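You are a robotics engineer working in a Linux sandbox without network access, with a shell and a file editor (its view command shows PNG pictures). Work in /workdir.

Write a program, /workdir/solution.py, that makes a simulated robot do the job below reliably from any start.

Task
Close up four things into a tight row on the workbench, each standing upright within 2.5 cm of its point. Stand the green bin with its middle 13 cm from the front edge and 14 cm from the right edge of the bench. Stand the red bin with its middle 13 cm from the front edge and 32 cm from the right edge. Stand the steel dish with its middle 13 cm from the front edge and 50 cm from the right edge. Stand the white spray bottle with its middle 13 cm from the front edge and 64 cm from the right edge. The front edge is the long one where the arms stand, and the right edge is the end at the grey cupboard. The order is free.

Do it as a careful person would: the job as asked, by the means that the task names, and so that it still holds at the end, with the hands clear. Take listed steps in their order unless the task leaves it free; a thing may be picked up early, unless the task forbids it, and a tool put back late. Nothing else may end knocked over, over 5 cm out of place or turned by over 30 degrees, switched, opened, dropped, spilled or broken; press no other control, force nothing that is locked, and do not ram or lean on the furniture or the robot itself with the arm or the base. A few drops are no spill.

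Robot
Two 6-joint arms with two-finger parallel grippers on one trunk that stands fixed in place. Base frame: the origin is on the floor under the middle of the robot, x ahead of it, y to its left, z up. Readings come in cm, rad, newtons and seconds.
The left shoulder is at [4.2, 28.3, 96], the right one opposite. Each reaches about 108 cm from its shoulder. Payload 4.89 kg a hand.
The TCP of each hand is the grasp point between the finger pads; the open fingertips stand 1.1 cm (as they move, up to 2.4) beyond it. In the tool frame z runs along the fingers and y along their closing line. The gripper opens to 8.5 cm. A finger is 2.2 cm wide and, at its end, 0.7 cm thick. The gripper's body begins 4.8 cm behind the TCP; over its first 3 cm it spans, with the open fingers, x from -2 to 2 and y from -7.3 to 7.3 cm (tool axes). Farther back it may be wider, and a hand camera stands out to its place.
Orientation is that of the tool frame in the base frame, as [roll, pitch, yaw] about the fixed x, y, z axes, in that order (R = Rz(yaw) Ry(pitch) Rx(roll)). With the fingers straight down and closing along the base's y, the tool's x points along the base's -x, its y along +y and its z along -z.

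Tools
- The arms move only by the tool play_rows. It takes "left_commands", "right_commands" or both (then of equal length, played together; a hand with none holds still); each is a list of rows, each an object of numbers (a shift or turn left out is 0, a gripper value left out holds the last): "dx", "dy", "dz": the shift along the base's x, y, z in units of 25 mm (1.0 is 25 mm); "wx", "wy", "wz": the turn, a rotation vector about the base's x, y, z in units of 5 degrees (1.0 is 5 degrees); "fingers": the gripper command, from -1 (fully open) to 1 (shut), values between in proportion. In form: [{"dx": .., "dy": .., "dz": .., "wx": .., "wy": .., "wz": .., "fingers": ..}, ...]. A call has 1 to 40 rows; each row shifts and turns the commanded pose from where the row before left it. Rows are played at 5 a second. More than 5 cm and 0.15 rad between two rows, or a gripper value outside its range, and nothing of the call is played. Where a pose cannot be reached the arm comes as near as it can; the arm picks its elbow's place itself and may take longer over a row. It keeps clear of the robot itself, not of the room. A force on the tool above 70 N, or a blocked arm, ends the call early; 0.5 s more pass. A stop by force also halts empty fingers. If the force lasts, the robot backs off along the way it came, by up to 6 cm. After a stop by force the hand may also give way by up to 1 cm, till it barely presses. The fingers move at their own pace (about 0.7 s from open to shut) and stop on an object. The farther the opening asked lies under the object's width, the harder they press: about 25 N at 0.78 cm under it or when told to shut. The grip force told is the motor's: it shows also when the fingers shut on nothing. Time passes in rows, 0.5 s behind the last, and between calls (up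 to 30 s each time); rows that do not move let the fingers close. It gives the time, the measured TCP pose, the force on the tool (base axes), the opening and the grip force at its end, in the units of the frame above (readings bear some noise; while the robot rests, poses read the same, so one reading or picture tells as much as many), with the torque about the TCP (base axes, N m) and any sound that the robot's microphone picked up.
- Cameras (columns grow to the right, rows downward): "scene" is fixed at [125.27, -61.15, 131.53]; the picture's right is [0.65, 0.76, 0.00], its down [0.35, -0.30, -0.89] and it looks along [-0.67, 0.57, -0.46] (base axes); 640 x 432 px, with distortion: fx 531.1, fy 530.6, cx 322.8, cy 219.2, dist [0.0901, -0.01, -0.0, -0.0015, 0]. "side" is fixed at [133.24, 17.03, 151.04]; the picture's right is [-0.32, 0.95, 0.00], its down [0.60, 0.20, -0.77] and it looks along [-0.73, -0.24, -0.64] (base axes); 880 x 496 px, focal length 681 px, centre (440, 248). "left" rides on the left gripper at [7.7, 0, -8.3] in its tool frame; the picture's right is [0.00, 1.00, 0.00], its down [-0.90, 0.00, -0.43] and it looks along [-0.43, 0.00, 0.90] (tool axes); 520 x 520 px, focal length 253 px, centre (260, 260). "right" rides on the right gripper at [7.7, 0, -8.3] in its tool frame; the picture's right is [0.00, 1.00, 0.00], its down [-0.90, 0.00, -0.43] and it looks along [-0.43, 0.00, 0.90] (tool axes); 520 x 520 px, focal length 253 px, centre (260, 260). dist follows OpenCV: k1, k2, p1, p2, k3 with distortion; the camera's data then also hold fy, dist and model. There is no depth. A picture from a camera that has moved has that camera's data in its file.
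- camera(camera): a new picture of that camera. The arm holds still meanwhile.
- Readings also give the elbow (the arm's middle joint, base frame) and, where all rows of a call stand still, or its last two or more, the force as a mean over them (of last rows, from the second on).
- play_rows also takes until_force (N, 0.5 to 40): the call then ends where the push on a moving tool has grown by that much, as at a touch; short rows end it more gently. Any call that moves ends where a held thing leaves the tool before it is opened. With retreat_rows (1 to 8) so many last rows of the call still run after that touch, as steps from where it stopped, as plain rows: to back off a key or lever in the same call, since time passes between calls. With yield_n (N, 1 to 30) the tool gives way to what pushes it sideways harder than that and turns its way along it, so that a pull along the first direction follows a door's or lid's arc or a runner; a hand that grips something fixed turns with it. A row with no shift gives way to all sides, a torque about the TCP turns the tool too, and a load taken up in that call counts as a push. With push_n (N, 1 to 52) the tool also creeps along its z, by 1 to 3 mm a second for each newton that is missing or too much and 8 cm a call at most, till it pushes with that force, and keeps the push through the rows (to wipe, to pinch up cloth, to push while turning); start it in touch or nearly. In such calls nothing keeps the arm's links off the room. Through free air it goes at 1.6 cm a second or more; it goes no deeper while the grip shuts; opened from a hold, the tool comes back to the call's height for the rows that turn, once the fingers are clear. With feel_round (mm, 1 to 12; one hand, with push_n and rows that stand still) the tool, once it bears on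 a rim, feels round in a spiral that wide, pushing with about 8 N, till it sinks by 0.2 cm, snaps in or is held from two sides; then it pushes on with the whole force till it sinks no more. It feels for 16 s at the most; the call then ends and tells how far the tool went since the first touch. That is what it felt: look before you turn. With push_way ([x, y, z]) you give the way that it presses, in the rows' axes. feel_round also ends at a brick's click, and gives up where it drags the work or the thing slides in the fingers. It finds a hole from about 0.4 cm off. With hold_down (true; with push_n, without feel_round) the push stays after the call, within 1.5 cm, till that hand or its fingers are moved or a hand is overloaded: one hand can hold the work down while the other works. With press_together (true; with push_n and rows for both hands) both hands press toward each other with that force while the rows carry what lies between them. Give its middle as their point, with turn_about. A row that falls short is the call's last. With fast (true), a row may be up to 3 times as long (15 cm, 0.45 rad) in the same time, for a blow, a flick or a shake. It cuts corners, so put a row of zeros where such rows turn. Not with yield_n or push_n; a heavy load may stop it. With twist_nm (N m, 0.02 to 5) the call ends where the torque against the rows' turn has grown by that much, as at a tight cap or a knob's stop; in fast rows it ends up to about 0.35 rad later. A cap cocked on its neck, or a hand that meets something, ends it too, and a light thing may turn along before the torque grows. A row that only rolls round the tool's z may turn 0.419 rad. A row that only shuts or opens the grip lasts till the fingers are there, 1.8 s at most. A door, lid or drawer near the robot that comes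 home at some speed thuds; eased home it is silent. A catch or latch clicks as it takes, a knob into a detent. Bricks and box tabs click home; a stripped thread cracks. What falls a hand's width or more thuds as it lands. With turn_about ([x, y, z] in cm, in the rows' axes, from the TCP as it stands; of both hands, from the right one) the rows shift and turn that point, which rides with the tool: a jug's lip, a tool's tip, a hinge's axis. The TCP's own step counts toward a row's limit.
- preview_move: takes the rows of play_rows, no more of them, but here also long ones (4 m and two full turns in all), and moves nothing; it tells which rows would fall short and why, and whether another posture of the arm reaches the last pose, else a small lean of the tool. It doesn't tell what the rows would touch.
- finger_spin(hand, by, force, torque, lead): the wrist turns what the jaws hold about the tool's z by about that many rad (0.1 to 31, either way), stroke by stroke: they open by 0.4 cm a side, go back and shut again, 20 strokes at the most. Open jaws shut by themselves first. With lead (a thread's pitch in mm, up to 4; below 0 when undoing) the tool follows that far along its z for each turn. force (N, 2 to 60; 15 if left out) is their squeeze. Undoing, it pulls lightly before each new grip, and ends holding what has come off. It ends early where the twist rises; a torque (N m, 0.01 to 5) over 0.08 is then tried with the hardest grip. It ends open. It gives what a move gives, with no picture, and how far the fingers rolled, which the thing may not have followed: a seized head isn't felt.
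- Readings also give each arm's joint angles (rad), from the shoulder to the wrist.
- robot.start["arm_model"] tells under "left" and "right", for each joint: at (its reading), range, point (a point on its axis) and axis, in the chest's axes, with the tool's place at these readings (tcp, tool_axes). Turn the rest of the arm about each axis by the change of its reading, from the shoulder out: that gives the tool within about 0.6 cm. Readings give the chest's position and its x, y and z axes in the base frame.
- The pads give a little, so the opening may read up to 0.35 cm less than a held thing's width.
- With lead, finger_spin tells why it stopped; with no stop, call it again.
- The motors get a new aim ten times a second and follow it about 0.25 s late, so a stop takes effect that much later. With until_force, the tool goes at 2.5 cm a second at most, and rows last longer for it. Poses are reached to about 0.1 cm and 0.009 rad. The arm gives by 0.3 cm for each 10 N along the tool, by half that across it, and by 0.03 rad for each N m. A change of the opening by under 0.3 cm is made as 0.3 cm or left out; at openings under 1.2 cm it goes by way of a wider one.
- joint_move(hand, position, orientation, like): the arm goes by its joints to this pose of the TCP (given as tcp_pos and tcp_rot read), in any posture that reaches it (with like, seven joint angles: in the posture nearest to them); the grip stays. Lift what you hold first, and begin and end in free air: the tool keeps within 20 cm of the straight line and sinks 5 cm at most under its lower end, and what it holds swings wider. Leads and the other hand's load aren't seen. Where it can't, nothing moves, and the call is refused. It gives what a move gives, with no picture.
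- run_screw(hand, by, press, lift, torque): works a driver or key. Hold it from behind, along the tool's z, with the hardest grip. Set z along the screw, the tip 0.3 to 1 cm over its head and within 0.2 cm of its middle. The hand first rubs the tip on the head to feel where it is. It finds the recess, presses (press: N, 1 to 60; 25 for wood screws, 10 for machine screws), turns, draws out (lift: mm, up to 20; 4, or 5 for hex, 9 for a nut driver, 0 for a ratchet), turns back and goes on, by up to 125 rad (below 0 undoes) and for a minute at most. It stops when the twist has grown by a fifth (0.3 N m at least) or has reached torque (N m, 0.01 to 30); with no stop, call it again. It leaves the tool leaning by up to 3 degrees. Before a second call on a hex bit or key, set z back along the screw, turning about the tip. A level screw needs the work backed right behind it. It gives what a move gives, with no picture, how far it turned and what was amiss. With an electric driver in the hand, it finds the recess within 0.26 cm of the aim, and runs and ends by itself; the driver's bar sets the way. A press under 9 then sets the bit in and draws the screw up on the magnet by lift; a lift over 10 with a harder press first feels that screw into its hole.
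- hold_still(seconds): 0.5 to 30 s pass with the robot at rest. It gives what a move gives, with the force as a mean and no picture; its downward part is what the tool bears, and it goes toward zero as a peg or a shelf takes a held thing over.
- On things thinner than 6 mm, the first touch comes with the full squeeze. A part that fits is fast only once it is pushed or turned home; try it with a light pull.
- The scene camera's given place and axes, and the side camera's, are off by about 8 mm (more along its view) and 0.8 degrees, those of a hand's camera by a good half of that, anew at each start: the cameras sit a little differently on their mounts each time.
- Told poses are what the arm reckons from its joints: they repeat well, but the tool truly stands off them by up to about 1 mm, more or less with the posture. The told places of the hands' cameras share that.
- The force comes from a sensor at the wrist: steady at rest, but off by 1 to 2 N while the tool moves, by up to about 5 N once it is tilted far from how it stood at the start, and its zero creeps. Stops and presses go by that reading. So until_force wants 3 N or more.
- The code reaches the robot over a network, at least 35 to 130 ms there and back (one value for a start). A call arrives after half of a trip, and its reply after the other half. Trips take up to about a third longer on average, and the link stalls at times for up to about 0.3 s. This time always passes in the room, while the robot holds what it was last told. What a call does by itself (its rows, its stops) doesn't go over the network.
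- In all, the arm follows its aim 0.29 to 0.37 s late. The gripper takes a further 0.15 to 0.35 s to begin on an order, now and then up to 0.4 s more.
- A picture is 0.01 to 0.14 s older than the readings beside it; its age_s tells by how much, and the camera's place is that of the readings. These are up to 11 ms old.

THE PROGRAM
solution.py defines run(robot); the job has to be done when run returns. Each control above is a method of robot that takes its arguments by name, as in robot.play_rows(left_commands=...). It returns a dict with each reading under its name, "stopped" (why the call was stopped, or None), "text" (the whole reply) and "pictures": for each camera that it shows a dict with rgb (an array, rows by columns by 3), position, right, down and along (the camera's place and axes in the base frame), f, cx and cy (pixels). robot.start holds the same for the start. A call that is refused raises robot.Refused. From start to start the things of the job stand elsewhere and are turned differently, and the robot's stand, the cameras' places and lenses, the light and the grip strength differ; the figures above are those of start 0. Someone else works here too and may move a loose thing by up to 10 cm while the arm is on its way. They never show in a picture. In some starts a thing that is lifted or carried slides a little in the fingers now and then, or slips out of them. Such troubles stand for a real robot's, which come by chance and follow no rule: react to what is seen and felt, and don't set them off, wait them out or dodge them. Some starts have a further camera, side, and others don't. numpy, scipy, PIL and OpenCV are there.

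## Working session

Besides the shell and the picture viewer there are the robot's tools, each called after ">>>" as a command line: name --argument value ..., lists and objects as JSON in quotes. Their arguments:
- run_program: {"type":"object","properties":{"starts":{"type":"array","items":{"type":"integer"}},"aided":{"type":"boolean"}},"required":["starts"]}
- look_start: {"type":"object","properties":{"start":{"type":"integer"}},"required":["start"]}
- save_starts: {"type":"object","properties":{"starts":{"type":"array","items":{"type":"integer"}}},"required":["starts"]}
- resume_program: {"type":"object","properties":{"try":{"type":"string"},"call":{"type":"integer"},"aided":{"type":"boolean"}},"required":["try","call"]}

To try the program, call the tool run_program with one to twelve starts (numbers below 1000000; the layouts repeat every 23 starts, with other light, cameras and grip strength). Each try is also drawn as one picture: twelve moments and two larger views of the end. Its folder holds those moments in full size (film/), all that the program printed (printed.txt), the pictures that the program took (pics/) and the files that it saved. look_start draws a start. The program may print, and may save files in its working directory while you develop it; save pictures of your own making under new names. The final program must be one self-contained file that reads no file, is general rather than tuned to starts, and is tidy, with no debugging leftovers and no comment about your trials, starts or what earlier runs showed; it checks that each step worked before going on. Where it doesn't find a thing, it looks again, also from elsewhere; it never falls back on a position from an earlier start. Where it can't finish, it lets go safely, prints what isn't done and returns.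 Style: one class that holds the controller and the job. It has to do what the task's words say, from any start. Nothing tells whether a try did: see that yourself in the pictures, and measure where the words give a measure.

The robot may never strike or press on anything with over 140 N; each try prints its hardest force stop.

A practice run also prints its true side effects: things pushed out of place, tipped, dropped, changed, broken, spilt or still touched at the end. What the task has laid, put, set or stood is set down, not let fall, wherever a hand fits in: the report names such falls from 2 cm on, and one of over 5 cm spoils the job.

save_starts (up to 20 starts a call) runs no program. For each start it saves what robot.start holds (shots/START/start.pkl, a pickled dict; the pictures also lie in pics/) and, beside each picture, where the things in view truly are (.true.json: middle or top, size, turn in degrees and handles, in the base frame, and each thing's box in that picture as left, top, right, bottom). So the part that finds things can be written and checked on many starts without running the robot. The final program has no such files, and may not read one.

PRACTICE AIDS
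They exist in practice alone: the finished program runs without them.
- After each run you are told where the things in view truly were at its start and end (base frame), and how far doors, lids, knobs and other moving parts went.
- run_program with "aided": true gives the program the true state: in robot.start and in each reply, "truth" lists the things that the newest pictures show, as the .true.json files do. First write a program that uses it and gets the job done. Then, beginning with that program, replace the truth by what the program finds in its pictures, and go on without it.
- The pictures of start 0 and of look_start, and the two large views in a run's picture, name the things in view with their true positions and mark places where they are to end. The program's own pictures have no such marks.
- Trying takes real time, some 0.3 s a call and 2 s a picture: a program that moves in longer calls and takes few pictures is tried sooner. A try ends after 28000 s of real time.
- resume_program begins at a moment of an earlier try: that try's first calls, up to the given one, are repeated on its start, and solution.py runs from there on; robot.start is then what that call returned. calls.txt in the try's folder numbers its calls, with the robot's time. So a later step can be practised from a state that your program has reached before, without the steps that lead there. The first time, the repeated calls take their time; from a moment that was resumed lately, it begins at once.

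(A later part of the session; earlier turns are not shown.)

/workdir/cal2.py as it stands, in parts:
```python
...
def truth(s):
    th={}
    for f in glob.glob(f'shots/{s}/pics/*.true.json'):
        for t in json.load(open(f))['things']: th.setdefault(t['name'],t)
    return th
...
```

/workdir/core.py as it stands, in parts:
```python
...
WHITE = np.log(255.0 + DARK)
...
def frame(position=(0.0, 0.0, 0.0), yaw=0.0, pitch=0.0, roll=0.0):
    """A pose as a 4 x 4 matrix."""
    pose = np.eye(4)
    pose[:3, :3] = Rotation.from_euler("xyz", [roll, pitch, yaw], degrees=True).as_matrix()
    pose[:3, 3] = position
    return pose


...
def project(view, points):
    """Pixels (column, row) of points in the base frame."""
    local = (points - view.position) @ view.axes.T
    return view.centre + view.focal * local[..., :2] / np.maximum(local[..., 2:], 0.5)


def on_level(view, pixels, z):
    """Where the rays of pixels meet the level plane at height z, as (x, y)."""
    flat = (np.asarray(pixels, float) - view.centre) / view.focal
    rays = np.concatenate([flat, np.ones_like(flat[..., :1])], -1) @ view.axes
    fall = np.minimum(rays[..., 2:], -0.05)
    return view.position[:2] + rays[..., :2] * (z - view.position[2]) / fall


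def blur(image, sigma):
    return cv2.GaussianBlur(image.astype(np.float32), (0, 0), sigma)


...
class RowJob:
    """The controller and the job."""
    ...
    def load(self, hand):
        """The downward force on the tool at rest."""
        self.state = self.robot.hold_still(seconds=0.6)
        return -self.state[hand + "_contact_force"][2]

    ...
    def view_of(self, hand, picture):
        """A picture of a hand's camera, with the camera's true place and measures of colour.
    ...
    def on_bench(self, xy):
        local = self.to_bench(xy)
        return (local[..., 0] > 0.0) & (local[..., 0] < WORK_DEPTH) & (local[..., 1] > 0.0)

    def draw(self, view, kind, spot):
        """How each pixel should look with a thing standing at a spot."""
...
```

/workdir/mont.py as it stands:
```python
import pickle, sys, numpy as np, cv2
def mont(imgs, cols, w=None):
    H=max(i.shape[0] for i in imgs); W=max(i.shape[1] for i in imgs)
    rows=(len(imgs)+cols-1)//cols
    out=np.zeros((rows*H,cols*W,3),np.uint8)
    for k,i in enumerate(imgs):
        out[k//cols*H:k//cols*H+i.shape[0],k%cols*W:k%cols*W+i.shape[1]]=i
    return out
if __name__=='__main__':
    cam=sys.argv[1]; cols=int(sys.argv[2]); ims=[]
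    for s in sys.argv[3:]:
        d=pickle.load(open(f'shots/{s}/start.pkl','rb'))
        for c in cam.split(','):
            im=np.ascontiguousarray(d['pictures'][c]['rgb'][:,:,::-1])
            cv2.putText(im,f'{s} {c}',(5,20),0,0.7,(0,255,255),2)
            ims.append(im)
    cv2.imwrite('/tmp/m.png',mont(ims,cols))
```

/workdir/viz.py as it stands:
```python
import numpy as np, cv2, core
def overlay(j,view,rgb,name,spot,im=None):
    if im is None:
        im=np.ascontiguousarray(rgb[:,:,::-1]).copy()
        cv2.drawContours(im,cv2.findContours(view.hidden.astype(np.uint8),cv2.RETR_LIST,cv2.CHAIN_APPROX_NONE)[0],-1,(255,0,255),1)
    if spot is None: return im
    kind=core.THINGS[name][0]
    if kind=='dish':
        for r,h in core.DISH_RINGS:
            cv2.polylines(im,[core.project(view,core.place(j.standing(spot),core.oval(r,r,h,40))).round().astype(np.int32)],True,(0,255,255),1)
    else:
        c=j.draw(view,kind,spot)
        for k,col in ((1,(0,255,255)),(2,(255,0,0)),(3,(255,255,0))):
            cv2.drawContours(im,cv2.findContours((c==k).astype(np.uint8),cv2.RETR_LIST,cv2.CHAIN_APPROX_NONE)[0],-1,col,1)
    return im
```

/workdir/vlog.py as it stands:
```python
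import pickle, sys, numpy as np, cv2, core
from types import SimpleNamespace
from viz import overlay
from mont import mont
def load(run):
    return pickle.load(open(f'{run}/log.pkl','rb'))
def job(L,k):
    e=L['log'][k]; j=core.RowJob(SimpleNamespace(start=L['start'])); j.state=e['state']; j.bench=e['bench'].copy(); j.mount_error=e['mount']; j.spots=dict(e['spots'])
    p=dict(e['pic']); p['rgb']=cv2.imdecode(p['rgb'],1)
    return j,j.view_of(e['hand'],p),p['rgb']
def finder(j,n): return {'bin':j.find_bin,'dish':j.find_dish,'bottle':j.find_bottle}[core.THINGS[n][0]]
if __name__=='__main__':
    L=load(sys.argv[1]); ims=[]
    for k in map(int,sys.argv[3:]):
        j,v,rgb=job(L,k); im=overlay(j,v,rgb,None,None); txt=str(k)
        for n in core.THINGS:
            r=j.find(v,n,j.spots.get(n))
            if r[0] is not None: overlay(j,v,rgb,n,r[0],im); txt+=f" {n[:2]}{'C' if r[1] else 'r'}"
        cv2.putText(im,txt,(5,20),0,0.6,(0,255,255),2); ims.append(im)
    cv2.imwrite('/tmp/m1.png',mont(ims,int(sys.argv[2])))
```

View /tmp/m2.png

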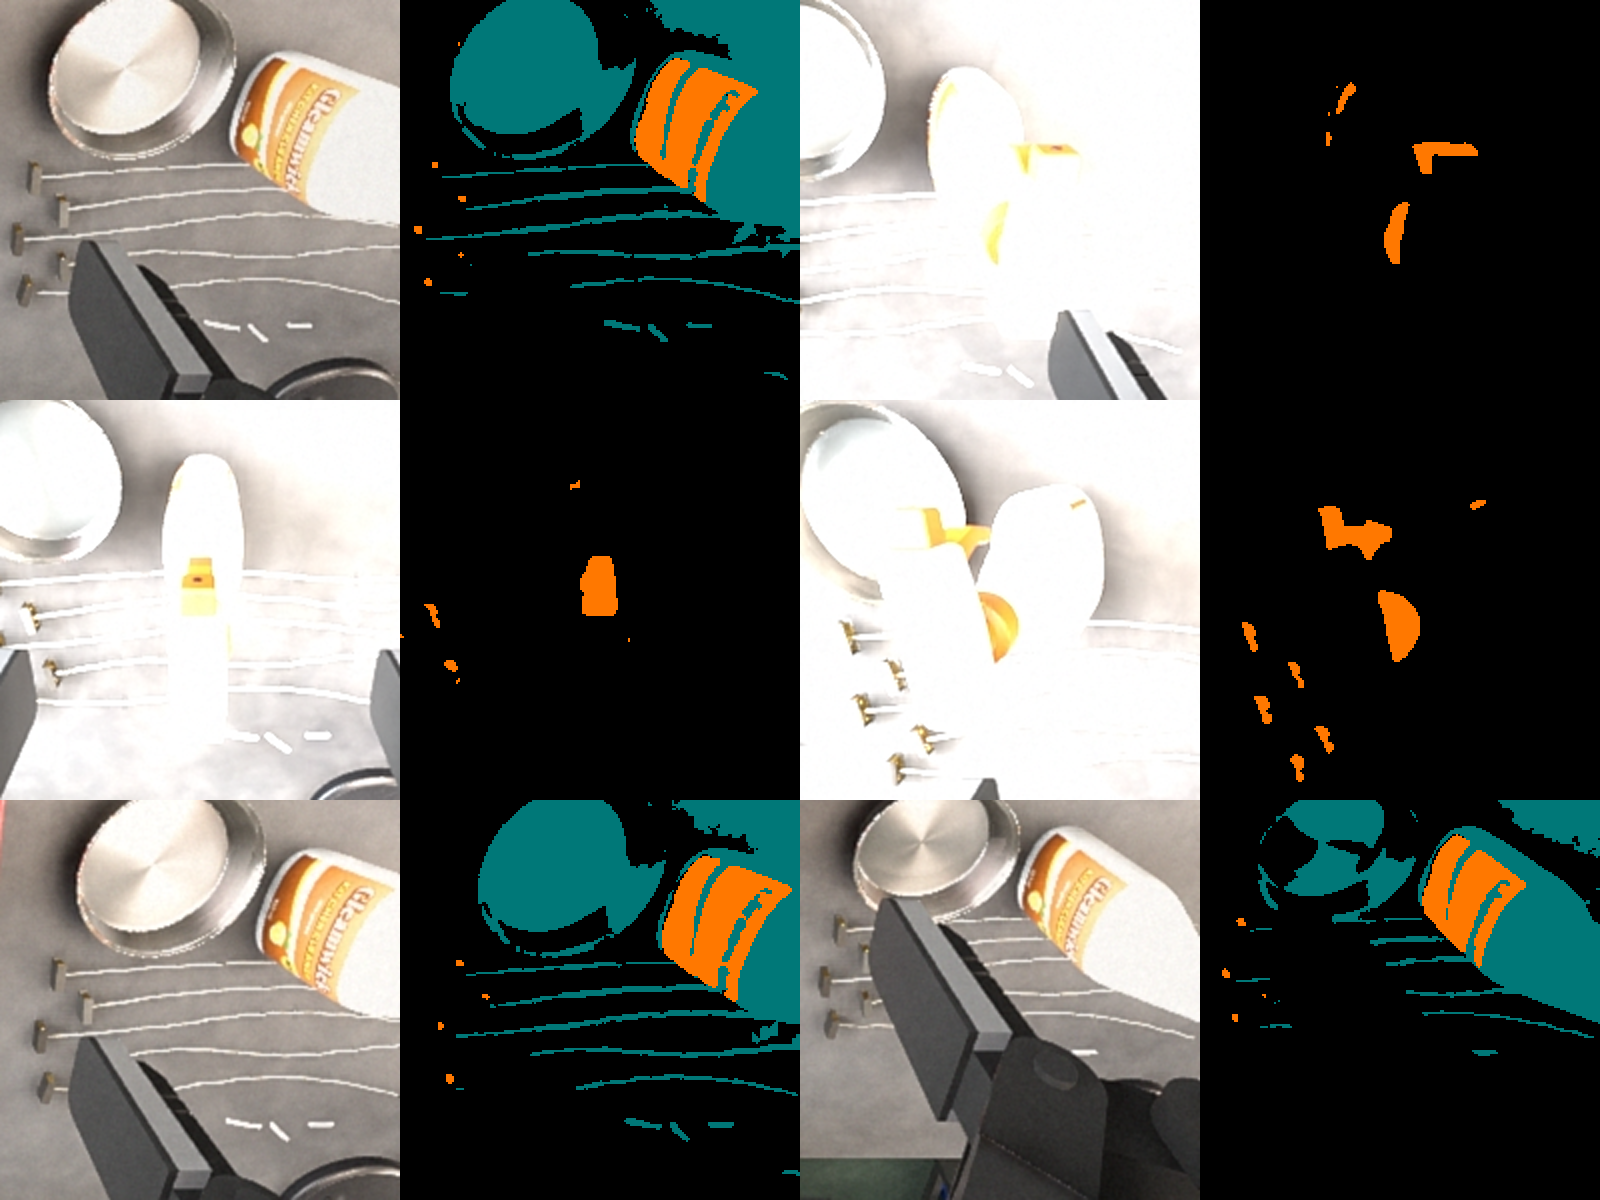

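```bash
cd /workdir; cat > expo.py <<'EOF'
import sys, glob, vlog, numpy as np, core
from multiprocessing import Pool
def one(run):
    try: L=vlog.load(run)
    except Exception as e: return None
    out={}
    for k in range(7,len(L['log'])):
        try: j,v,rgb=vlog.job(L,k)
        except Exception as e: return None
        if v.tool[2,3]<110: continue
        px=np.argwhere(~v.hidden&~v.vivid)[::7]
        top=tuple(px[j.on_bench(core.on_level(v,px[:,::-1],78))].T)
        if len(top[0])<200: continue
        g=rgb.mean(2)[top]
        out.setdefault(L['log'][k]['hand'],[]).append((np.median(g),(g>248).mean()))
    return run,{h:(np.round(np.percentile(np.array(a)[:,0],[0,50,100])).tolist(),round(float(np.array(a)[:,1].max()),2)) for h,a in sorted(out.items())}
if __name__=='__main__':
    with Pool() as p:
        for r in p.imap(one,sorted(glob.glob('runs/0*_start*'))):
            if r: print(*r)
EOF
python3 expo.py
```

```text
runs/004_start0 {'left': ([118.0, 136.0, 151.0], 0.11), 'right': ([132.0, 148.0, 174.0], 0.11)}
runs/005_start0 {'left': ([124.0, 134.0, 144.0], 0.09), 'right': ([133.0, 146.0, 166.0], 0.1)}
runs/007_start0 {'left': ([134.0, 136.0, 148.0], 0.04), 'right': ([132.0, 144.0, 164.0], 0.21)}
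runs/007_start3 {'left': ([137.0, 148.0, 174.0], 0.19), 'right': ([130.0, 158.0, 174.0], 0.16)}
runs/007_start5 {'left': ([122.0, 144.0, 160.0], 0.17), 'right': ([150.0, 161.0, 179.0], 0.18)}
runs/008_start1 {'left': ([135.0, 152.0, 160.0], 0.09), 'right': ([135.0, 156.0, 163.0], 0.21)}
runs/008_start10 {'left': ([137.0, 146.0, 153.0], 0.01), 'right': ([136.0, 151.0, 180.0], 0.15)}
runs/008_start2 {'left': ([178.0, 192.0, 208.0], 0.16), 'right': ([142.0, 182.0, 210.0], 0.14)}
runs/008_start3 {'left': ([148.0, 168.0, 189.0], 0.1), 'right': ([141.0, 156.0, 170.0], 0.1)}
runs/008_start4 {'left': ([122.0, 129.0, 136.0], 0.1), 'right': ([96.0, 109.0, 120.0], 0.03)}
runs/008_start5 {'left': ([113.0, 138.0, 158.0], 0.16), 'right': ([149.0, 161.0, 175.0], 0.19)}
runs/008_start6 {'left': ([156.0, 169.0, 190.0], 0.2), 'right': ([130.0, 163.0, 190.0], 0.21)}
runs/008_start7 {'left': ([136.0, 160.0, 178.0], 0.1), 'right': ([116.0, 136.0, 162.0], 0.14)}
runs/008_start8 {'left': ([138.0, 146.0, 158.0], 0.06), 'right': ([132.0, 140.0, 160.0], 0.12)}
runs/008_start9 {'left': ([137.0, 145.0, 148.0], 0.1), 'right': ([136.0, 147.0, 164.0], 0.2)}
runs/010_start10 {'left': ([134.0, 144.0, 151.0], 0.0), 'right': ([137.0, 168.0, 182.0], 0.21)}
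runs/010_start11 {'left': ([151.0, 164.0, 190.0], 0.19), 'right': ([143.0, 154.0, 174.0], 0.21)}
runs/010_start12 {'left': ([132.0, 150.0, 162.0], 0.11), 'right': ([132.0, 158.0, 176.0], 0.18)}
runs/010_start13 {'left': ([131.0, 140.0, 188.0], 0.08), 'right': ([144.0, 181.0, 210.0], 0.09)}
runs/010_start14 {'left': ([172.0, 179.0, 187.0], 0.16), 'right': ([141.0, 162.0, 173.0], 0.15)}
runs/010_start15 {'left': ([113.0, 126.0, 135.0], 0.12), 'right': ([117.0, 122.0, 130.0], 0.13)}
runs/010_start16 {'left': ([132.0, 144.0, 169.0], 0.1), 'right': ([139.0, 149.0, 167.0], 0.19)}
runs/010_start17 {'left': ([140.0, 148.0, 161.0], 0.09), 'right': ([130.0, 150.0, 168.0], 0.2)}
runs/010_start18 {'left': ([151.0, 156.0, 175.0], 0.11), 'right': ([127.0, 144.0, 185.0], 0.12)}
runs/010_start19 {'left': ([141.0, 150.0, 184.0], 0.07), 'right': ([139.0, 177.0, 202.0], 0.17)}
runs/010_start2 {'left': ([166.0, 204.0, 228.0], 0.16), 'right': ([168.0, 176.0, 202.0], 0.03)}
runs/010_start6 {'left': ([145.0, 162.0, 174.0], 0.18), 'right': ([129.0, 161.0, 196.0], 0.19)}
runs/012_start13 {'left': ([139.0, 143.0, 188.0], 0.08), 'right': ([156.0, 184.0, 209.0], 0.13)}
runs/012_start19 {'left': ([135.0, 148.0, 177.0], 0.13), 'right': ([153.0, 180.0, 200.0], 0.13)}
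runs/012_start2 {'left': ([171.0, 203.0, 221.0], 0.19), 'right': ([156.0, 180.0, 202.0], 0.12)}
runs/012_start20 {'left': ([143.0, 160.0, 173.0], 0.19), 'right': ([130.0, 147.0, 172.0], 0.19)}
runs/012_start21 {'left': ([116.0, 126.0, 142.0], 0.08), 'right': ([120.0, 132.0, 137.0], 0.12)}
runs/012_start22 {'left': ([135.0, 152.0, 168.0], 0.09), 'right': ([146.0, 164.0, 198.0], 0.17)}
runs/013_start23 {'left': ([181.0, 197.0, 213.0], 0.14), 'right': ([146.0, 165.0, 193.0], 0.16)}
runs/013_start24 {'left': ([125.0, 144.0, 156.0], 0.07), 'right': ([130.0, 144.0, 169.0], 0.15)}
runs/013_start25 {'left': ([148.0, 163.0, 170.0], 0.13), 'right': ([117.0, 134.0, 150.0], 0.01)}
runs/013_start26 {'left': ([132.0, 163.0, 176.0], 0.1), 'right': ([139.0, 177.0, 205.0], 0.16)}
runs/013_start27 {'left': ([106.0, 121.0, 130.0], 0.0), 'right': ([151.0, 169.0, 179.0], 0.2)}
runs/013_start28 {'left': ([121.0, 139.0, 159.0], 0.15), 'right': ([139.0, 155.0, 177.0], 0.15)}
runs/013_start29 {'left': ([153.0, 165.0, 175.0], 0.16), 'right': ([146.0, 168.0, 199.0], 0.16)}
runs/013_start30 {'left': ([134.0, 152.0, 163.0], 0.12), 'right': ([144.0, 156.0, 180.0], 0.16)}
runs/013_start31 {'left': ([142.0, 156.0, 170.0], 0.1), 'right': ([128.0, 139.0, 149.0], 0.13)}
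runs/013_start32 {'left': ([125.0, 137.0, 150.0], 0.1), 'right': ([119.0, 129.0, 150.0], 0.06)}
runs/013_start33 {'left': ([124.0, 145.0, 154.0], 0.05), 'right': ([124.0, 140.0, 161.0], 0.17)}
runs/013_start34 {'left': ([134.0, 157.0, 184.0], 0.13), 'right': ([133.0, 157.0, 174.0], 0.0)}
runs/014_start35 {'left': ([163.0, 170.0, 199.0], 0.25), 'right': ([146.0, 161.0, 182.0], 0.19)}
runs/014_start36 {'left': ([131.0, 148.0, 164.0], 0.15), 'right': ([126.0, 140.0, 172.0], 0.07)}
runs/014_start37 {'left': ([122.0, 132.0, 140.0], 0.0), 'right': ([124.0, 140.0, 160.0], 0.14)}
runs/014_start38 {'left': ([108.0, 116.0, 123.0], 0.08), 'right': ([109.0, 120.0, 142.0], 0.13)}
runs/014_start39 {'left': ([120.0, 132.0, 137.0], 0.09), 'right': ([113.0, 131.0, 154.0], 0.02)}
runs/014_start40 {'left': ([149.0, 159.0, 173.0], 0.19), 'right': ([150.0, 159.0, 175.0], 0.17)}
runs/014_start41 {'left': ([137.0, 142.0, 159.0], 0.08), 'right': ([149.0, 183.0, 205.0], 0.17)}
runs/014_start42 {'left': ([126.0, 134.0, 147.0], 0.06), 'right': ([146.0, 160.0, 178.0], 0.19)}
runs/014_start43 {'left': ([122.0, 141.0, 158.0], 0.13), 'right': ([124.0, 136.0, 151.0], 0.16)}
runs/014_start44 {'left': ([133.0, 147.0, 161.0], 0.1), 'right': ([128.0, 154.0, 167.0], 0.19)}
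runs/014_start45 {'left': ([153.0, 158.0, 165.0], 0.09), 'right': ([128.0, 142.0, 155.0], 0.1)}
runs/014_start46 {'left': ([250.0, 254.0, 255.0], 0.86), 'right': ([116.0, 148.0, 165.0], 0.11)}
```

```bash
cd /workdir; python3 - <<'EOF'
import cv2, numpy as np
from mont import mont
ims=[cv2.imread(f'runs/014_start46/pics/{n}.png') for n in ('000_left','000_right','002_left','224_left')]
ims+=[cv2.imread(f'runs/013_start23/pics/000_{n}.png') for n in ('left','right')]
cv2.imwrite('/tmp/m1.png',mont(ims,3))
EOF
cat runs/014_start46/pics/000_left.json; ls shots | head -50; cat cal2.py | head -40
```

```text
{"position": [46.08, 15.73, 123.45], "right": [0.0014, 1.0, -0.0008], "down": [0.9017, -0.001, 0.4324], "along": [0.4324, -0.0013, -0.9017], "f": 252.6, "cx": 260.0, "cy": 260.0, "age_s": 0.019}0
1
10
11
12
13
14
15
16
17
18
19
2
20
21
22
23
24
25
26
27
28
29
3
30
31
32
33
34
35
36
37
38
39
4
5
6
7
8
9
import pickle, numpy as np, cv2, json, glob
from scipy.spatial.transform import Rotation as Rot
from scipy import ndimage, optimize
from rect import proj
import cal
def truth(s):
    th={}
    for f in glob.glob(f'shots/{s}/pics/*.true.json'):
        for t in json.load(open(f))['things']: th.setdefault(t['name'],t)
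    return th
if __name__=='__main__':
    D=[]
    for s in range(0,40,2):
        d=pickle.load(open(f'shots/{s}/start.pkl','rb'))
        for h in ('left','right'):
            p=d['pictures'][h]; R=Rot.from_euler('xyz',d[h+'_tcp_rot']).as_matrix(); t=np.array(d[h+'_tcp_pos'])
            g=np.log(p['rgb'].astype(np.float32).mean(2)+15); sig=1.2
            D.append((p,R,t,ndimage.gaussian_filter(g,sig,order=(0,1))*sig,ndimage.gaussian_filter(g,sig,order=(1,0))*sig,cal.cal(d,h)[0]))
    def sc(dd,c,X,th):
        p,R,t,gx,gy,_=dd
        P,Dd=cal.edges(4.265,X=X,th=th); P=P@R.T+t; Dd=Dd@R.T
        tan=proj(p,P+0.01*Dd)-proj(p,P); tan/=np.linalg.norm(tan,axis=1)[:,None]
        uv=proj(p,P[None]-(c@R.T)[:,None])-0.5; co=[uv[...,1],uv[...,0]]
        return np.sqrt(np.abs(ndimage.map_coordinates(gx,co,order=1)*tan[:,1]-ndimage.map_coordinates(gy,co,order=1)*tan[:,0])).mean(1)
    a=np.arange(-.35,.351,.05); G=np.stack(np.meshgrid(a,a,a),-1).reshape(-1,3)
    for X in (0.9,0.95,1.0,1.05,1.1):
        for th in (0.6,0.65,0.7,0.75):
            r=[sc(dd,dd[5]+G,X,th) for dd in D]
            print(X,th,round(np.mean([x.max() for x in r]),4),np.round(np.mean([dd[5]+G[x.argmax()] for dd,x in zip(D,r)],0),2))
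```

View /tmp/m1.png

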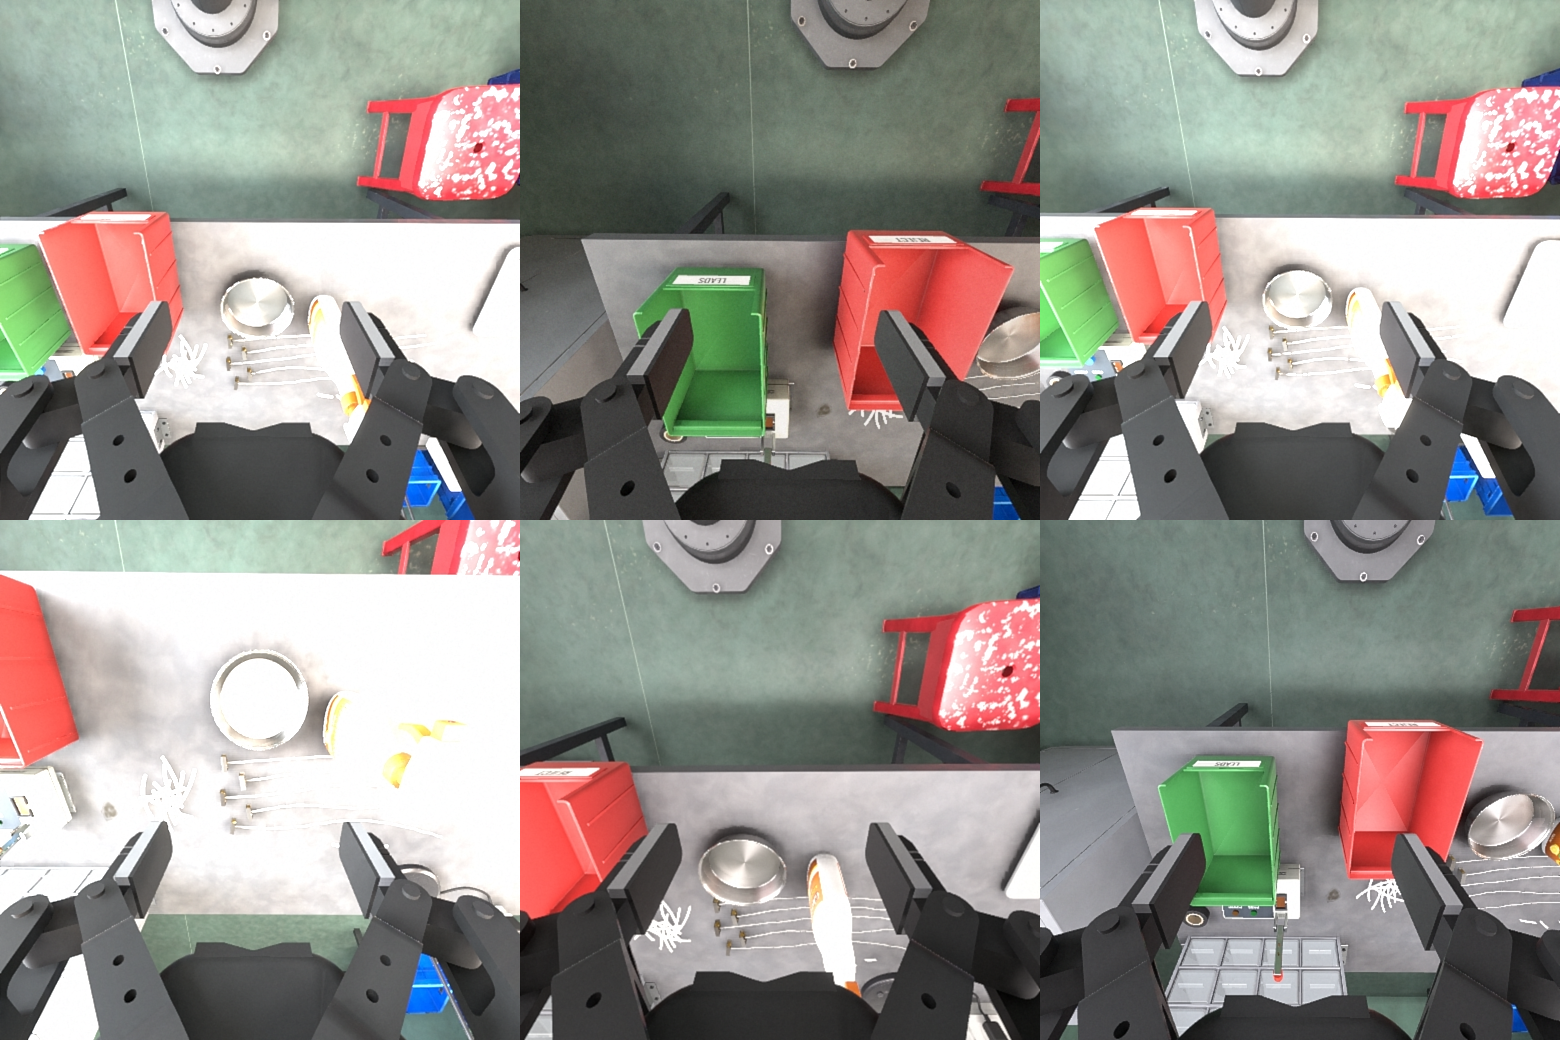

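>>> save_starts --starts '[1000,1001,1002,1003,1004,1005,1006,1007,1008,1009,1010,1011,1012,1013,1014,1015,1016,1017,1018,1019]'

```text
shots/1000: start.pkl, pics/000_scene.true.json, pics/000_right.true.json, pics/000_left.true.json, pics/000_side.true.json
shots/1001: start.pkl, pics/000_scene.true.json, pics/000_right.true.json, pics/000_left.true.json, pics/000_side.true.json
shots/1002: start.pkl, pics/000_scene.true.json, pics/000_right.true.json, pics/000_left.true.json, pics/000_side.true.json
shots/1003: start.pkl, pics/000_scene.true.json, pics/000_right.true.json, pics/000_left.true.json, pics/000_side.true.json
shots/1004: start.pkl, pics/000_scene.true.json, pics/000_right.true.json, pics/000_left.true.json, pics/000_side.true.json
shots/1005: start.pkl, pics/000_scene.true.json, pics/000_right.true.json, pics/000_left.true.json, pics/000_side.true.json
shots/1006: start.pkl, pics/000_scene.true.json, pics/000_right.true.json, pics/000_left.true.json, pics/000_side.true.json
shots/1007: start.pkl, pics/000_scene.true.json, pics/000_right.true.json, pics/000_left.true.json, pics/000_side.true.json
shots/1008: start.pkl, pics/000_scene.true.json, pics/000_right.true.json, pics/000_left.true.json, pics/000_side.true.json
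shots/1009: start.pkl, pics/000_scene.true.json, pics/000_right.true.json, pics/000_left.true.json, pics/000_side.true.json
shots/1010: start.pkl, pics/000_scene.true.json, pics/000_right.true.json, pics/000_left.true.json, pics/000_side.true.json
shots/1011: start.pkl, pics/000_scene.true.json, pics/000_right.true.json, pics/000_left.true.json, pics/000_side.true.json
shots/1012: start.pkl, pics/000_scene.true.json, pics/000_right.true.json, pics/000_left.true.json, pics/000_side.true.json
shots/1013: start.pkl, pics/000_scene.true.json, pics/000_right.true.json, pics/000_left.true.json, pics/000_side.true.json
shots/1014: start.pkl, pics/000_scene.true.json, pics/000_right.true.json, pics/000_left.true.json, pics/000_side.true.json
shots/1015: start.pkl, pics/000_scene.true.json, pics/000_right.true.json, pics/000_left.true.json, pics/000_side.true.json
shots/1016: start.pkl, pics/000_scene.true.json, pics/000_right.true.json, pics/000_left.true.json, pics/000_side.true.json
shots/1017: start.pkl, pics/000_scene.true.json, pics/000_right.true.json, pics/000_left.true.json, pics/000_side.true.json
shots/1018: start.pkl, pics/000_scene.true.json, pics/000_right.true.json, pics/000_left.true.json, pics/000_side.true.json
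shots/1019: start.pkl, pics/000_scene.true.json, pics/000_right.true.json, pics/000_left.true.json, pics/000_side.true.json
```

>>> save_starts --starts '[1020,1021,1022,1023,1024,1025,1026,1027,1028,1029,1030,1031,1032,1033,1034,1035,1036,1037,1038,1039]'

```text
shots/1020: start.pkl, pics/000_scene.true.json, pics/000_right.true.json, pics/000_left.true.json, pics/000_side.true.json
shots/1021: start.pkl, pics/000_scene.true.json, pics/000_right.true.json, pics/000_left.true.json, pics/000_side.true.json
shots/1022: start.pkl, pics/000_scene.true.json, pics/000_right.true.json, pics/000_left.true.json, pics/000_side.true.json
shots/1023: start.pkl, pics/000_scene.true.json, pics/000_right.true.json, pics/000_left.true.json, pics/000_side.true.json
shots/1024: start.pkl, pics/000_scene.true.json, pics/000_right.true.json, pics/000_left.true.json, pics/000_side.true.json
shots/1025: start.pkl, pics/000_scene.true.json, pics/000_right.true.json, pics/000_left.true.json, pics/000_side.true.json
shots/1026: start.pkl, pics/000_scene.true.json, pics/000_right.true.json, pics/000_left.true.json, pics/000_side.true.json
shots/1027: start.pkl, pics/000_scene.true.json, pics/000_right.true.json, pics/000_left.true.json, pics/000_side.true.json
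shots/1028: start.pkl, pics/000_scene.true.json, pics/000_right.true.json, pics/000_left.true.json, pics/000_side.true.json
shots/1029: start.pkl, pics/000_scene.true.json, pics/000_right.true.json, pics/000_left.true.json, pics/000_side.true.json
shots/1030: start.pkl, pics/000_scene.true.json, pics/000_right.true.json, pics/000_left.true.json, pics/000_side.true.json
shots/1031: start.pkl, pics/000_scene.true.json, pics/000_right.true.json, pics/000_left.true.json, pics/000_side.true.json
shots/1032: start.pkl, pics/000_scene.true.json, pics/000_right.true.json, pics/000_left.true.json, pics/000_side.true.json
shots/1033: start.pkl, pics/000_scene.true.json, pics/000_right.true.json, pics/000_left.true.json, pics/000_side.true.json
shots/1034: start.pkl, pics/000_scene.true.json, pics/000_right.true.json, pics/000_left.true.json, pics/000_side.true.json
shots/1035: start.pkl, pics/000_scene.true.json, pics/000_right.true.json, pics/000_left.true.json, pics/000_side.true.json
shots/1036: start.pkl, pics/000_scene.true.json, pics/000_right.true.json, pics/000_left.true.json, pics/000_side.true.json
shots/1037: start.pkl, pics/000_scene.true.json, pics/000_right.true.json, pics/000_left.true.json, pics/000_side.true.json
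shots/1038: start.pkl, pics/000_scene.true.json, pics/000_right.true.json, pics/000_left.true.json, pics/000_side.true.json
shots/1039: start.pkl, pics/000_scene.true.json, pics/000_right.true.json, pics/000_left.true.json, pics/000_side.true.json
```

>>> save_starts --starts '[1040,1041,1042,1043,1044,1045,1046,1047,1048,1049,1050,1051,1052,1053,1054,1055,1056,1057,1058,1059]'

```text
shots/1040: start.pkl, pics/000_scene.true.json, pics/000_right.true.json, pics/000_left.true.json, pics/000_side.true.json
shots/1041: start.pkl, pics/000_scene.true.json, pics/000_right.true.json, pics/000_left.true.json, pics/000_side.true.json
shots/1042: start.pkl, pics/000_scene.true.json, pics/000_right.true.json, pics/000_left.true.json, pics/000_side.true.json
shots/1043: start.pkl, pics/000_scene.true.json, pics/000_right.true.json, pics/000_left.true.json, pics/000_side.true.json
shots/1044: start.pkl, pics/000_scene.true.json, pics/000_right.true.json, pics/000_left.true.json, pics/000_side.true.json
shots/1045: start.pkl, pics/000_scene.true.json, pics/000_right.true.json, pics/000_left.true.json, pics/000_side.true.json
shots/1046: start.pkl, pics/000_scene.true.json, pics/000_right.true.json, pics/000_left.true.json, pics/000_side.true.json
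shots/1047: start.pkl, pics/000_scene.true.json, pics/000_right.true.json, pics/000_left.true.json, pics/000_side.true.json
shots/1048: start.pkl, pics/000_scene.true.json, pics/000_right.true.json, pics/000_left.true.json, pics/000_side.true.json
shots/1049: start.pkl, pics/000_scene.true.json, pics/000_right.true.json, pics/000_left.true.json, pics/000_side.true.json
shots/1050: start.pkl, pics/000_scene.true.json, pics/000_right.true.json, pics/000_left.true.json, pics/000_side.true.json
shots/1051: start.pkl, pics/000_scene.true.json, pics/000_right.true.json, pics/000_left.true.json, pics/000_side.true.json
shots/1052: start.pkl, pics/000_scene.true.json, pics/000_right.true.json, pics/000_left.true.json, pics/000_side.true.json
shots/1053: start.pkl, pics/000_scene.true.json, pics/000_right.true.json, pics/000_left.true.json, pics/000_side.true.json
shots/1054: start.pkl, pics/000_scene.true.json, pics/000_right.true.json, pics/000_left.true.json, pics/000_side.true.json
shots/1055: start.pkl, pics/000_scene.true.json, pics/000_right.true.json, pics/000_left.true.json, pics/000_side.true.json
shots/1056: start.pkl, pics/000_scene.true.json, pics/000_right.true.json, pics/000_left.true.json, pics/000_side.true.json
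shots/1057: start.pkl, pics/000_scene.true.json, pics/000_right.true.json, pics/000_left.true.json, pics/000_side.true.json
shots/1058: start.pkl, pics/000_scene.true.json, pics/000_right.true.json, pics/000_left.true.json, pics/000_side.true.json
shots/1059: start.pkl, pics/000_scene.true.json, pics/000_right.true.json, pics/000_left.true.json, pics/000_side.true.json
```

>>> save_starts --starts '[1060,1061,1062,1063,1064,1065,1066,1067,1068,1069,1070,1071,1072,1073,1074,1075,1076,1077,1078,1079]'

```text
shots/1060: start.pkl, pics/000_scene.true.json, pics/000_right.true.json, pics/000_left.true.json, pics/000_side.true.json
shots/1061: start.pkl, pics/000_scene.true.json, pics/000_right.true.json, pics/000_left.true.json, pics/000_side.true.json
shots/1062: start.pkl, pics/000_scene.true.json, pics/000_right.true.json, pics/000_left.true.json, pics/000_side.true.json
shots/1063: start.pkl, pics/000_scene.true.json, pics/000_right.true.json, pics/000_left.true.json, pics/000_side.true.json
shots/1064: start.pkl, pics/000_scene.true.json, pics/000_right.true.json, pics/000_left.true.json, pics/000_side.true.json
shots/1065: start.pkl, pics/000_scene.true.json, pics/000_right.true.json, pics/000_left.true.json, pics/000_side.true.json
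shots/1066: start.pkl, pics/000_scene.true.json, pics/000_right.true.json, pics/000_left.true.json, pics/000_side.true.json
shots/1067: start.pkl, pics/000_scene.true.json, pics/000_right.true.json, pics/000_left.true.json, pics/000_side.true.json
shots/1068: start.pkl, pics/000_scene.true.json, pics/000_right.true.json, pics/000_left.true.json, pics/000_side.true.json
shots/1069: start.pkl, pics/000_scene.true.json, pics/000_right.true.json, pics/000_left.true.json, pics/000_side.true.json
shots/1070: start.pkl, pics/000_scene.true.json, pics/000_right.true.json, pics/000_left.true.json, pics/000_side.true.json
shots/1071: start.pkl, pics/000_scene.true.json, pics/000_right.true.json, pics/000_left.true.json, pics/000_side.true.json
shots/1072: start.pkl, pics/000_scene.true.json, pics/000_right.true.json, pics/000_left.true.json, pics/000_side.true.json
shots/1073: start.pkl, pics/000_scene.true.json, pics/000_right.true.json, pics/000_left.true.json, pics/000_side.true.json
shots/1074: start.pkl, pics/000_scene.true.json, pics/000_right.true.json, pics/000_left.true.json, pics/000_side.true.json
shots/1075: start.pkl, pics/000_scene.true.json, pics/000_right.true.json, pics/000_left.true.json, pics/000_side.true.json
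shots/1076: start.pkl, pics/000_scene.true.json, pics/000_right.true.json, pics/000_left.true.json, pics/000_side.true.json
shots/1077: start.pkl, pics/000_scene.true.json, pics/000_right.true.json, pics/000_left.true.json, pics/000_side.true.json
shots/1078: start.pkl, pics/000_scene.true.json, pics/000_right.true.json, pics/000_left.true.json, pics/000_side.true.json
shots/1079: start.pkl, pics/000_scene.true.json, pics/000_right.true.json, pics/000_left.true.json, pics/000_side.true.json
```

>>> save_starts --starts '[1080,1081,1082,1083,1084,1085,1086,1087,1088,1089,1090,1091,1092,1093,1094,1095,1096,1097,1098,1099]'

```text
shots/1080: start.pkl, pics/000_scene.true.json, pics/000_right.true.json, pics/000_left.true.json, pics/000_side.true.json
shots/1081: start.pkl, pics/000_scene.true.json, pics/000_right.true.json, pics/000_left.true.json, pics/000_side.true.json
shots/1082: start.pkl, pics/000_scene.true.json, pics/000_right.true.json, pics/000_left.true.json, pics/000_side.true.json
shots/1083: start.pkl, pics/000_scene.true.json, pics/000_right.true.json, pics/000_left.true.json, pics/000_side.true.json
shots/1084: start.pkl, pics/000_scene.true.json, pics/000_right.true.json, pics/000_left.true.json, pics/000_side.true.json
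shots/1085: start.pkl, pics/000_scene.true.json, pics/000_right.true.json, pics/000_left.true.json, pics/000_side.true.json
shots/1086: start.pkl, pics/000_scene.true.json, pics/000_right.true.json, pics/000_left.true.json, pics/000_side.true.json
shots/1087: start.pkl, pics/000_scene.true.json, pics/000_right.true.json, pics/000_left.true.json, pics/000_side.true.json
shots/1088: start.pkl, pics/000_scene.true.json, pics/000_right.true.json, pics/000_left.true.json, pics/000_side.true.json
shots/1089: start.pkl, pics/000_scene.true.json, pics/000_right.true.json, pics/000_left.true.json, pics/000_side.true.json
shots/1090: start.pkl, pics/000_scene.true.json, pics/000_right.true.json, pics/000_left.true.json, pics/000_side.true.json
shots/1091: start.pkl, pics/000_scene.true.json, pics/000_right.true.json, pics/000_left.true.json, pics/000_side.true.json
shots/1092: start.pkl, pics/000_scene.true.json, pics/000_right.true.json, pics/000_left.true.json, pics/000_side.true.json
shots/1093: start.pkl, pics/000_scene.true.json, pics/000_right.true.json, pics/000_left.true.json, pics/000_side.true.json
shots/1094: start.pkl, pics/000_scene.true.json, pics/000_right.true.json, pics/000_left.true.json, pics/000_side.true.json
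shots/1095: start.pkl, pics/000_scene.true.json, pics/000_right.true.json, pics/000_left.true.json, pics/000_side.true.json
shots/1096: start.pkl, pics/000_scene.true.json, pics/000_right.true.json, pics/000_left.true.json, pics/000_side.true.json
shots/1097: start.pkl, pics/000_scene.true.json, pics/000_right.true.json, pics/000_left.true.json, pics/000_side.true.json
shots/1098: start.pkl, pics/000_scene.true.json, pics/000_right.true.json, pics/000_left.true.json, pics/000_side.true.json
shots/1099: start.pkl, pics/000_scene.true.json, pics/000_right.true.json, pics/000_left.true.json, pics/000_side.true.json
```

```bash
cd /workdir; cat > expo2.py <<'EOF'
import pickle, glob, numpy as np, core, sys, os
from types import SimpleNamespace
from cal2 import truth
from multiprocessing import Pool
def job0(s):
    d=pickle.load(open(f'shots/{s}/start.pkl','rb')); T=truth(s)
    j=core.RowJob(SimpleNamespace(start=d))
    b=T['workbench']; c=b.get('middle') or b.get('top')
    j.bench=core.frame((c[0]-35.75,c[1]-145.25,78))
    return j,d,T
def one(s):
    j,d,T=job0(s); out=[]
    for h in core.HANDS:
        v=j.view_of(h,d['pictures'][h]); rgb=d['pictures'][h]['rgb']
        px=np.argwhere(~v.hidden&~v.vivid)[::5]
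        top=tuple(px[j.on_bench(core.on_level(v,px[:,::-1],78))].T)
        g=rgb.mean(2)[top]
        out+=[np.median(g) if len(g) else np.nan, np.median(rgb.mean(2)), rgb.mean()]
    return [s]+out
if __name__=='__main__':
    S=sorted(map(int,os.listdir('shots')))
    with Pool() as p: R=np.array(p.map(one,S))
    np.set_printoptions(suppress=True,linewidth=150)
    for c,h in ((1,'left'),(4,'right')):
        o=np.argsort(-R[:,c]); print(h); print(np.round(R[o[:10]])); print(np.round(R[o[-6:]]))
        print(np.round(np.nanpercentile(R[:,c],[1,10,50,90,99])))
EOF
python3 expo2.py
```

```text
multiprocessing.pool.RemoteTraceback: 
"""
Traceback (most recent call last):
  File "/workdir/expo2.py", line 12, in one
    j,d,T=job0(s); out=[]
          ~~~~^^^
  File "/workdir/expo2.py", line 9, in job0
    j.bench=core.frame((c[0]-35.75,c[1]-145.25,78))
                        ~^^^
TypeError: 'NoneType' object is not subscriptable
"""

The above exception was the direct cause of the following exception:

Traceback (most recent call last):
  File "/workdir/expo2.py", line 22, in <module>
    with Pool() as p: R=np.array(p.map(one,S))
                                 ~~~~~^^^^^^^
TypeError: 'NoneType' object is not subscriptable
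```

```bash
cd /workdir; python3 -c "
from cal2 import truth
T=truth(1000)
for k in ('workbench','cleaner spray','green parts bin'): print(T[k])
"
```

```text
{'name': 'workbench', 'centre': [90.8, 94.3, 39.0], 'size': [290.5, 71.5, 78.0], 'yaw': -90.0, 'tilt': 0, 'foot_top_z': [0.0, 78.0], 'box': [111, 128, 880, 496]}
{'name': 'cleaner spray', 'centre': [62.7, 49.2, 91.5], 'size': [11.1, 5.8, 27.0], 'yaw': 0.0, 'tilt': 0, 'foot_top_z': [78.0, 105.0], 'box': [688, 76, 785, 244]}
{'name': 'green parts bin', 'centre': [69.6, -18.8, 84.2], 'size': [15.0, 23.5, 12.5], 'yaw': -90.0, 'tilt': 0, 'foot_top_z': [78.0, 90.5], 'handles': [[58.2, -18.8, 84.5]], 'box': [272, 266, 443, 487]}
```

```bash
cd /workdir; sed -i "s/c=b.get('middle') or b.get('top')/c=b['centre']/" expo2.py; python3 expo2.py
```

```text
left
[[   2.  205.  138.  133.  164.  106.  106.]
 [1023.  204.  137.  134.  125.   88.   89.]
 [  35.  199.  115.  121.  179.  122.  122.]
 [  23.  195.  143.  130.  160.  121.  117.]
 [1095.  194.  149.  138.  159.  115.  111.]
 [1011.  192.  134.  129.  147.   99.   93.]
 [1080.  189.  119.  120.  154.   90.   96.]
 [  14.  187.  102.  112.  151.   89.   94.]
 [1060.  186.  122.  119.  155.  106.  110.]
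 [   6.  182.  111.  113.  133.   91.   90.]]
[[  38.  115.   73.   83.  113.   69.   77.]
 [  21.  115.   85.   90.  133.   84.   89.]
 [  27.  115.   71.   72.  169.   92.  100.]
 [  15.  113.   90.   89.  115.   84.   80.]
 [1075.  113.   80.   83.  139.   94.   93.]
 [1093.  108.   75.   79.  174.   87.   94.]]
[113. 125. 148. 171. 202.]
right
[[1028.  152.  102.  109.  206.  105.  116.]
 [1000.  172.  136.  129.  197.  135.  133.]
 [1097.  148.  106.  114.  193.  108.  118.]
 [1038.  163.  115.  108.  188.  121.  115.]
 [1033.  169.  110.  111.  179.  106.  112.]
 [  35.  199.  115.  121.  179.  122.  122.]
 [1090.  157.  106.  108.  176.   92.  100.]
 [1084.  148.   97.   98.  175.   83.   91.]
 [  26.  149.   87.   90.  174.   81.   92.]
 [1093.  108.   75.   79.  174.   87.   94.]]
[[1079.  153.   99.  113.  115.   66.   75.]
 [  15.  113.   90.   89.  115.   84.   80.]
 [1022.  162.  103.  112.  114.   81.   87.]
 [  38.  115.   73.   83.  113.   69.   77.]
 [1059.  121.   96.   95.  106.   78.   81.]
 [1081.  131.  107.  107.  102.   81.   81.]]
[109. 120. 143. 167. 196.]
```

```bash
cd /workdir; cp core.py core_v6.py; python3 - <<'EOF'
import vlog, numpy as np, cv2, core
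from core import *
from mont import mont
L=vlog.load('runs/014_start46'); ims=[]
np.set_printoptions(linewidth=200)
for k in (13,14,15,60):
    j,v,rgb=vlog.job(L,k)
    c=project(v,np.array([80.8,29.8,78+20.])); x0=int(np.clip(c[0]-80,0,360)); y0=int(np.clip(c[1]-80,0,360))
    sl=np.s_[y0:y0+160,x0:x0+160]
    a=rgb[sl][...,::-1].copy()
    st=np.clip((a.astype(float)-215)*255/40,0,255).astype(np.uint8)
    ob=np.clip(128+blur(v.over_blue,0.7)[sl]*1000,0,255).astype(np.uint8)
    can=j.draw(v,'bottle',np.array([80.8,29.8,0]))[sl]
    ims+=[cv2.resize(x,None,fx=2.4,fy=2.4,interpolation=cv2.INTER_NEAREST) for x in (a,st,np.dstack([ob]*3),np.dstack([can*80]*3))]
    print(k, rgb[100:104,400:406].reshape(-1,3).T)
    print(np.percentile(blur(v.light,0.7)[100:140,380:440],[1,50,99])-WHITE, np.percentile(blur(v.over_blue,0.7)[100:140,380:440],[1,50,99]))
cv2.imwrite('/tmp/m1.png',mont(ims,4))
EOF
```

```text
13 [[254 255 254 254 254 255 255 255 254 255 255 255 255 255 255 255 254 255 255 255 255 255 254 254]
 [254 255 255 255 255 254 254 255 255 255 254 254 254 254 255 255 254 254 255 255 255 255 255 254]
 [254 255 255 255 255 255 255 255 255 255 255 255 254 255 255 255 253 254 255 255 255 255 254 254]]
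[-5.45987666e-03 -1.04909003e-03 -1.24412811e-05] [-2.98742969e-03 -1.65030588e-06  2.33010578e-03]
14 [[255 255 255 255 255 255 255 255 255 255 255 255 255 255 255 255 255 254 255 255 255 255 255 254]
 [255 255 255 255 255 255 255 255 255 255 254 254 255 254 255 254 254 254 255 255 255 254 255 254]
 [255 255 255 255 255 254 255 255 255 255 254 254 255 254 255 255 254 254 255 254 255 255 255 255]]
[-2.79386288e-02 -1.24721587e-03 -2.00754440e-05] [-3.08134794e-03  7.45251577e-06  3.56607381e-03]
15 [[255 255 255 255 254 253 254 254 255 254 255 254 254 253 254 255 255 253 255 254 254 254 255 255]
 [255 255 255 254 254 254 254 254 255 254 255 255 254 254 254 255 255 254 255 255 255 255 255 255]
 [255 255 255 255 255 254 254 254 255 254 255 254 254 253 254 255 254 253 255 255 254 255 255 255]]
[-5.68981496e-01 -1.72548354e-03 -2.14916504e-05] [-0.00300966  0.00023727  0.02278439]
60 [[254 254 255 255 255 255 255 253 254 254 255 255 255 254 254 255 255 255 255 255 254 254 252 253]
 [255 255 255 255 255 254 255 254 254 253 254 255 255 252 253 255 255 255 255 255 254 255 253 254]
 [254 255 255 255 255 255 255 254 255 255 255 255 255 254 254 255 254 255 255 255 255 255 252 254]]
[-5.12250483e-03 -1.18522704e-03 -2.24500931e-05] [-3.07039025e-03 -2.89324835e-05  2.77022687e-03]
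```

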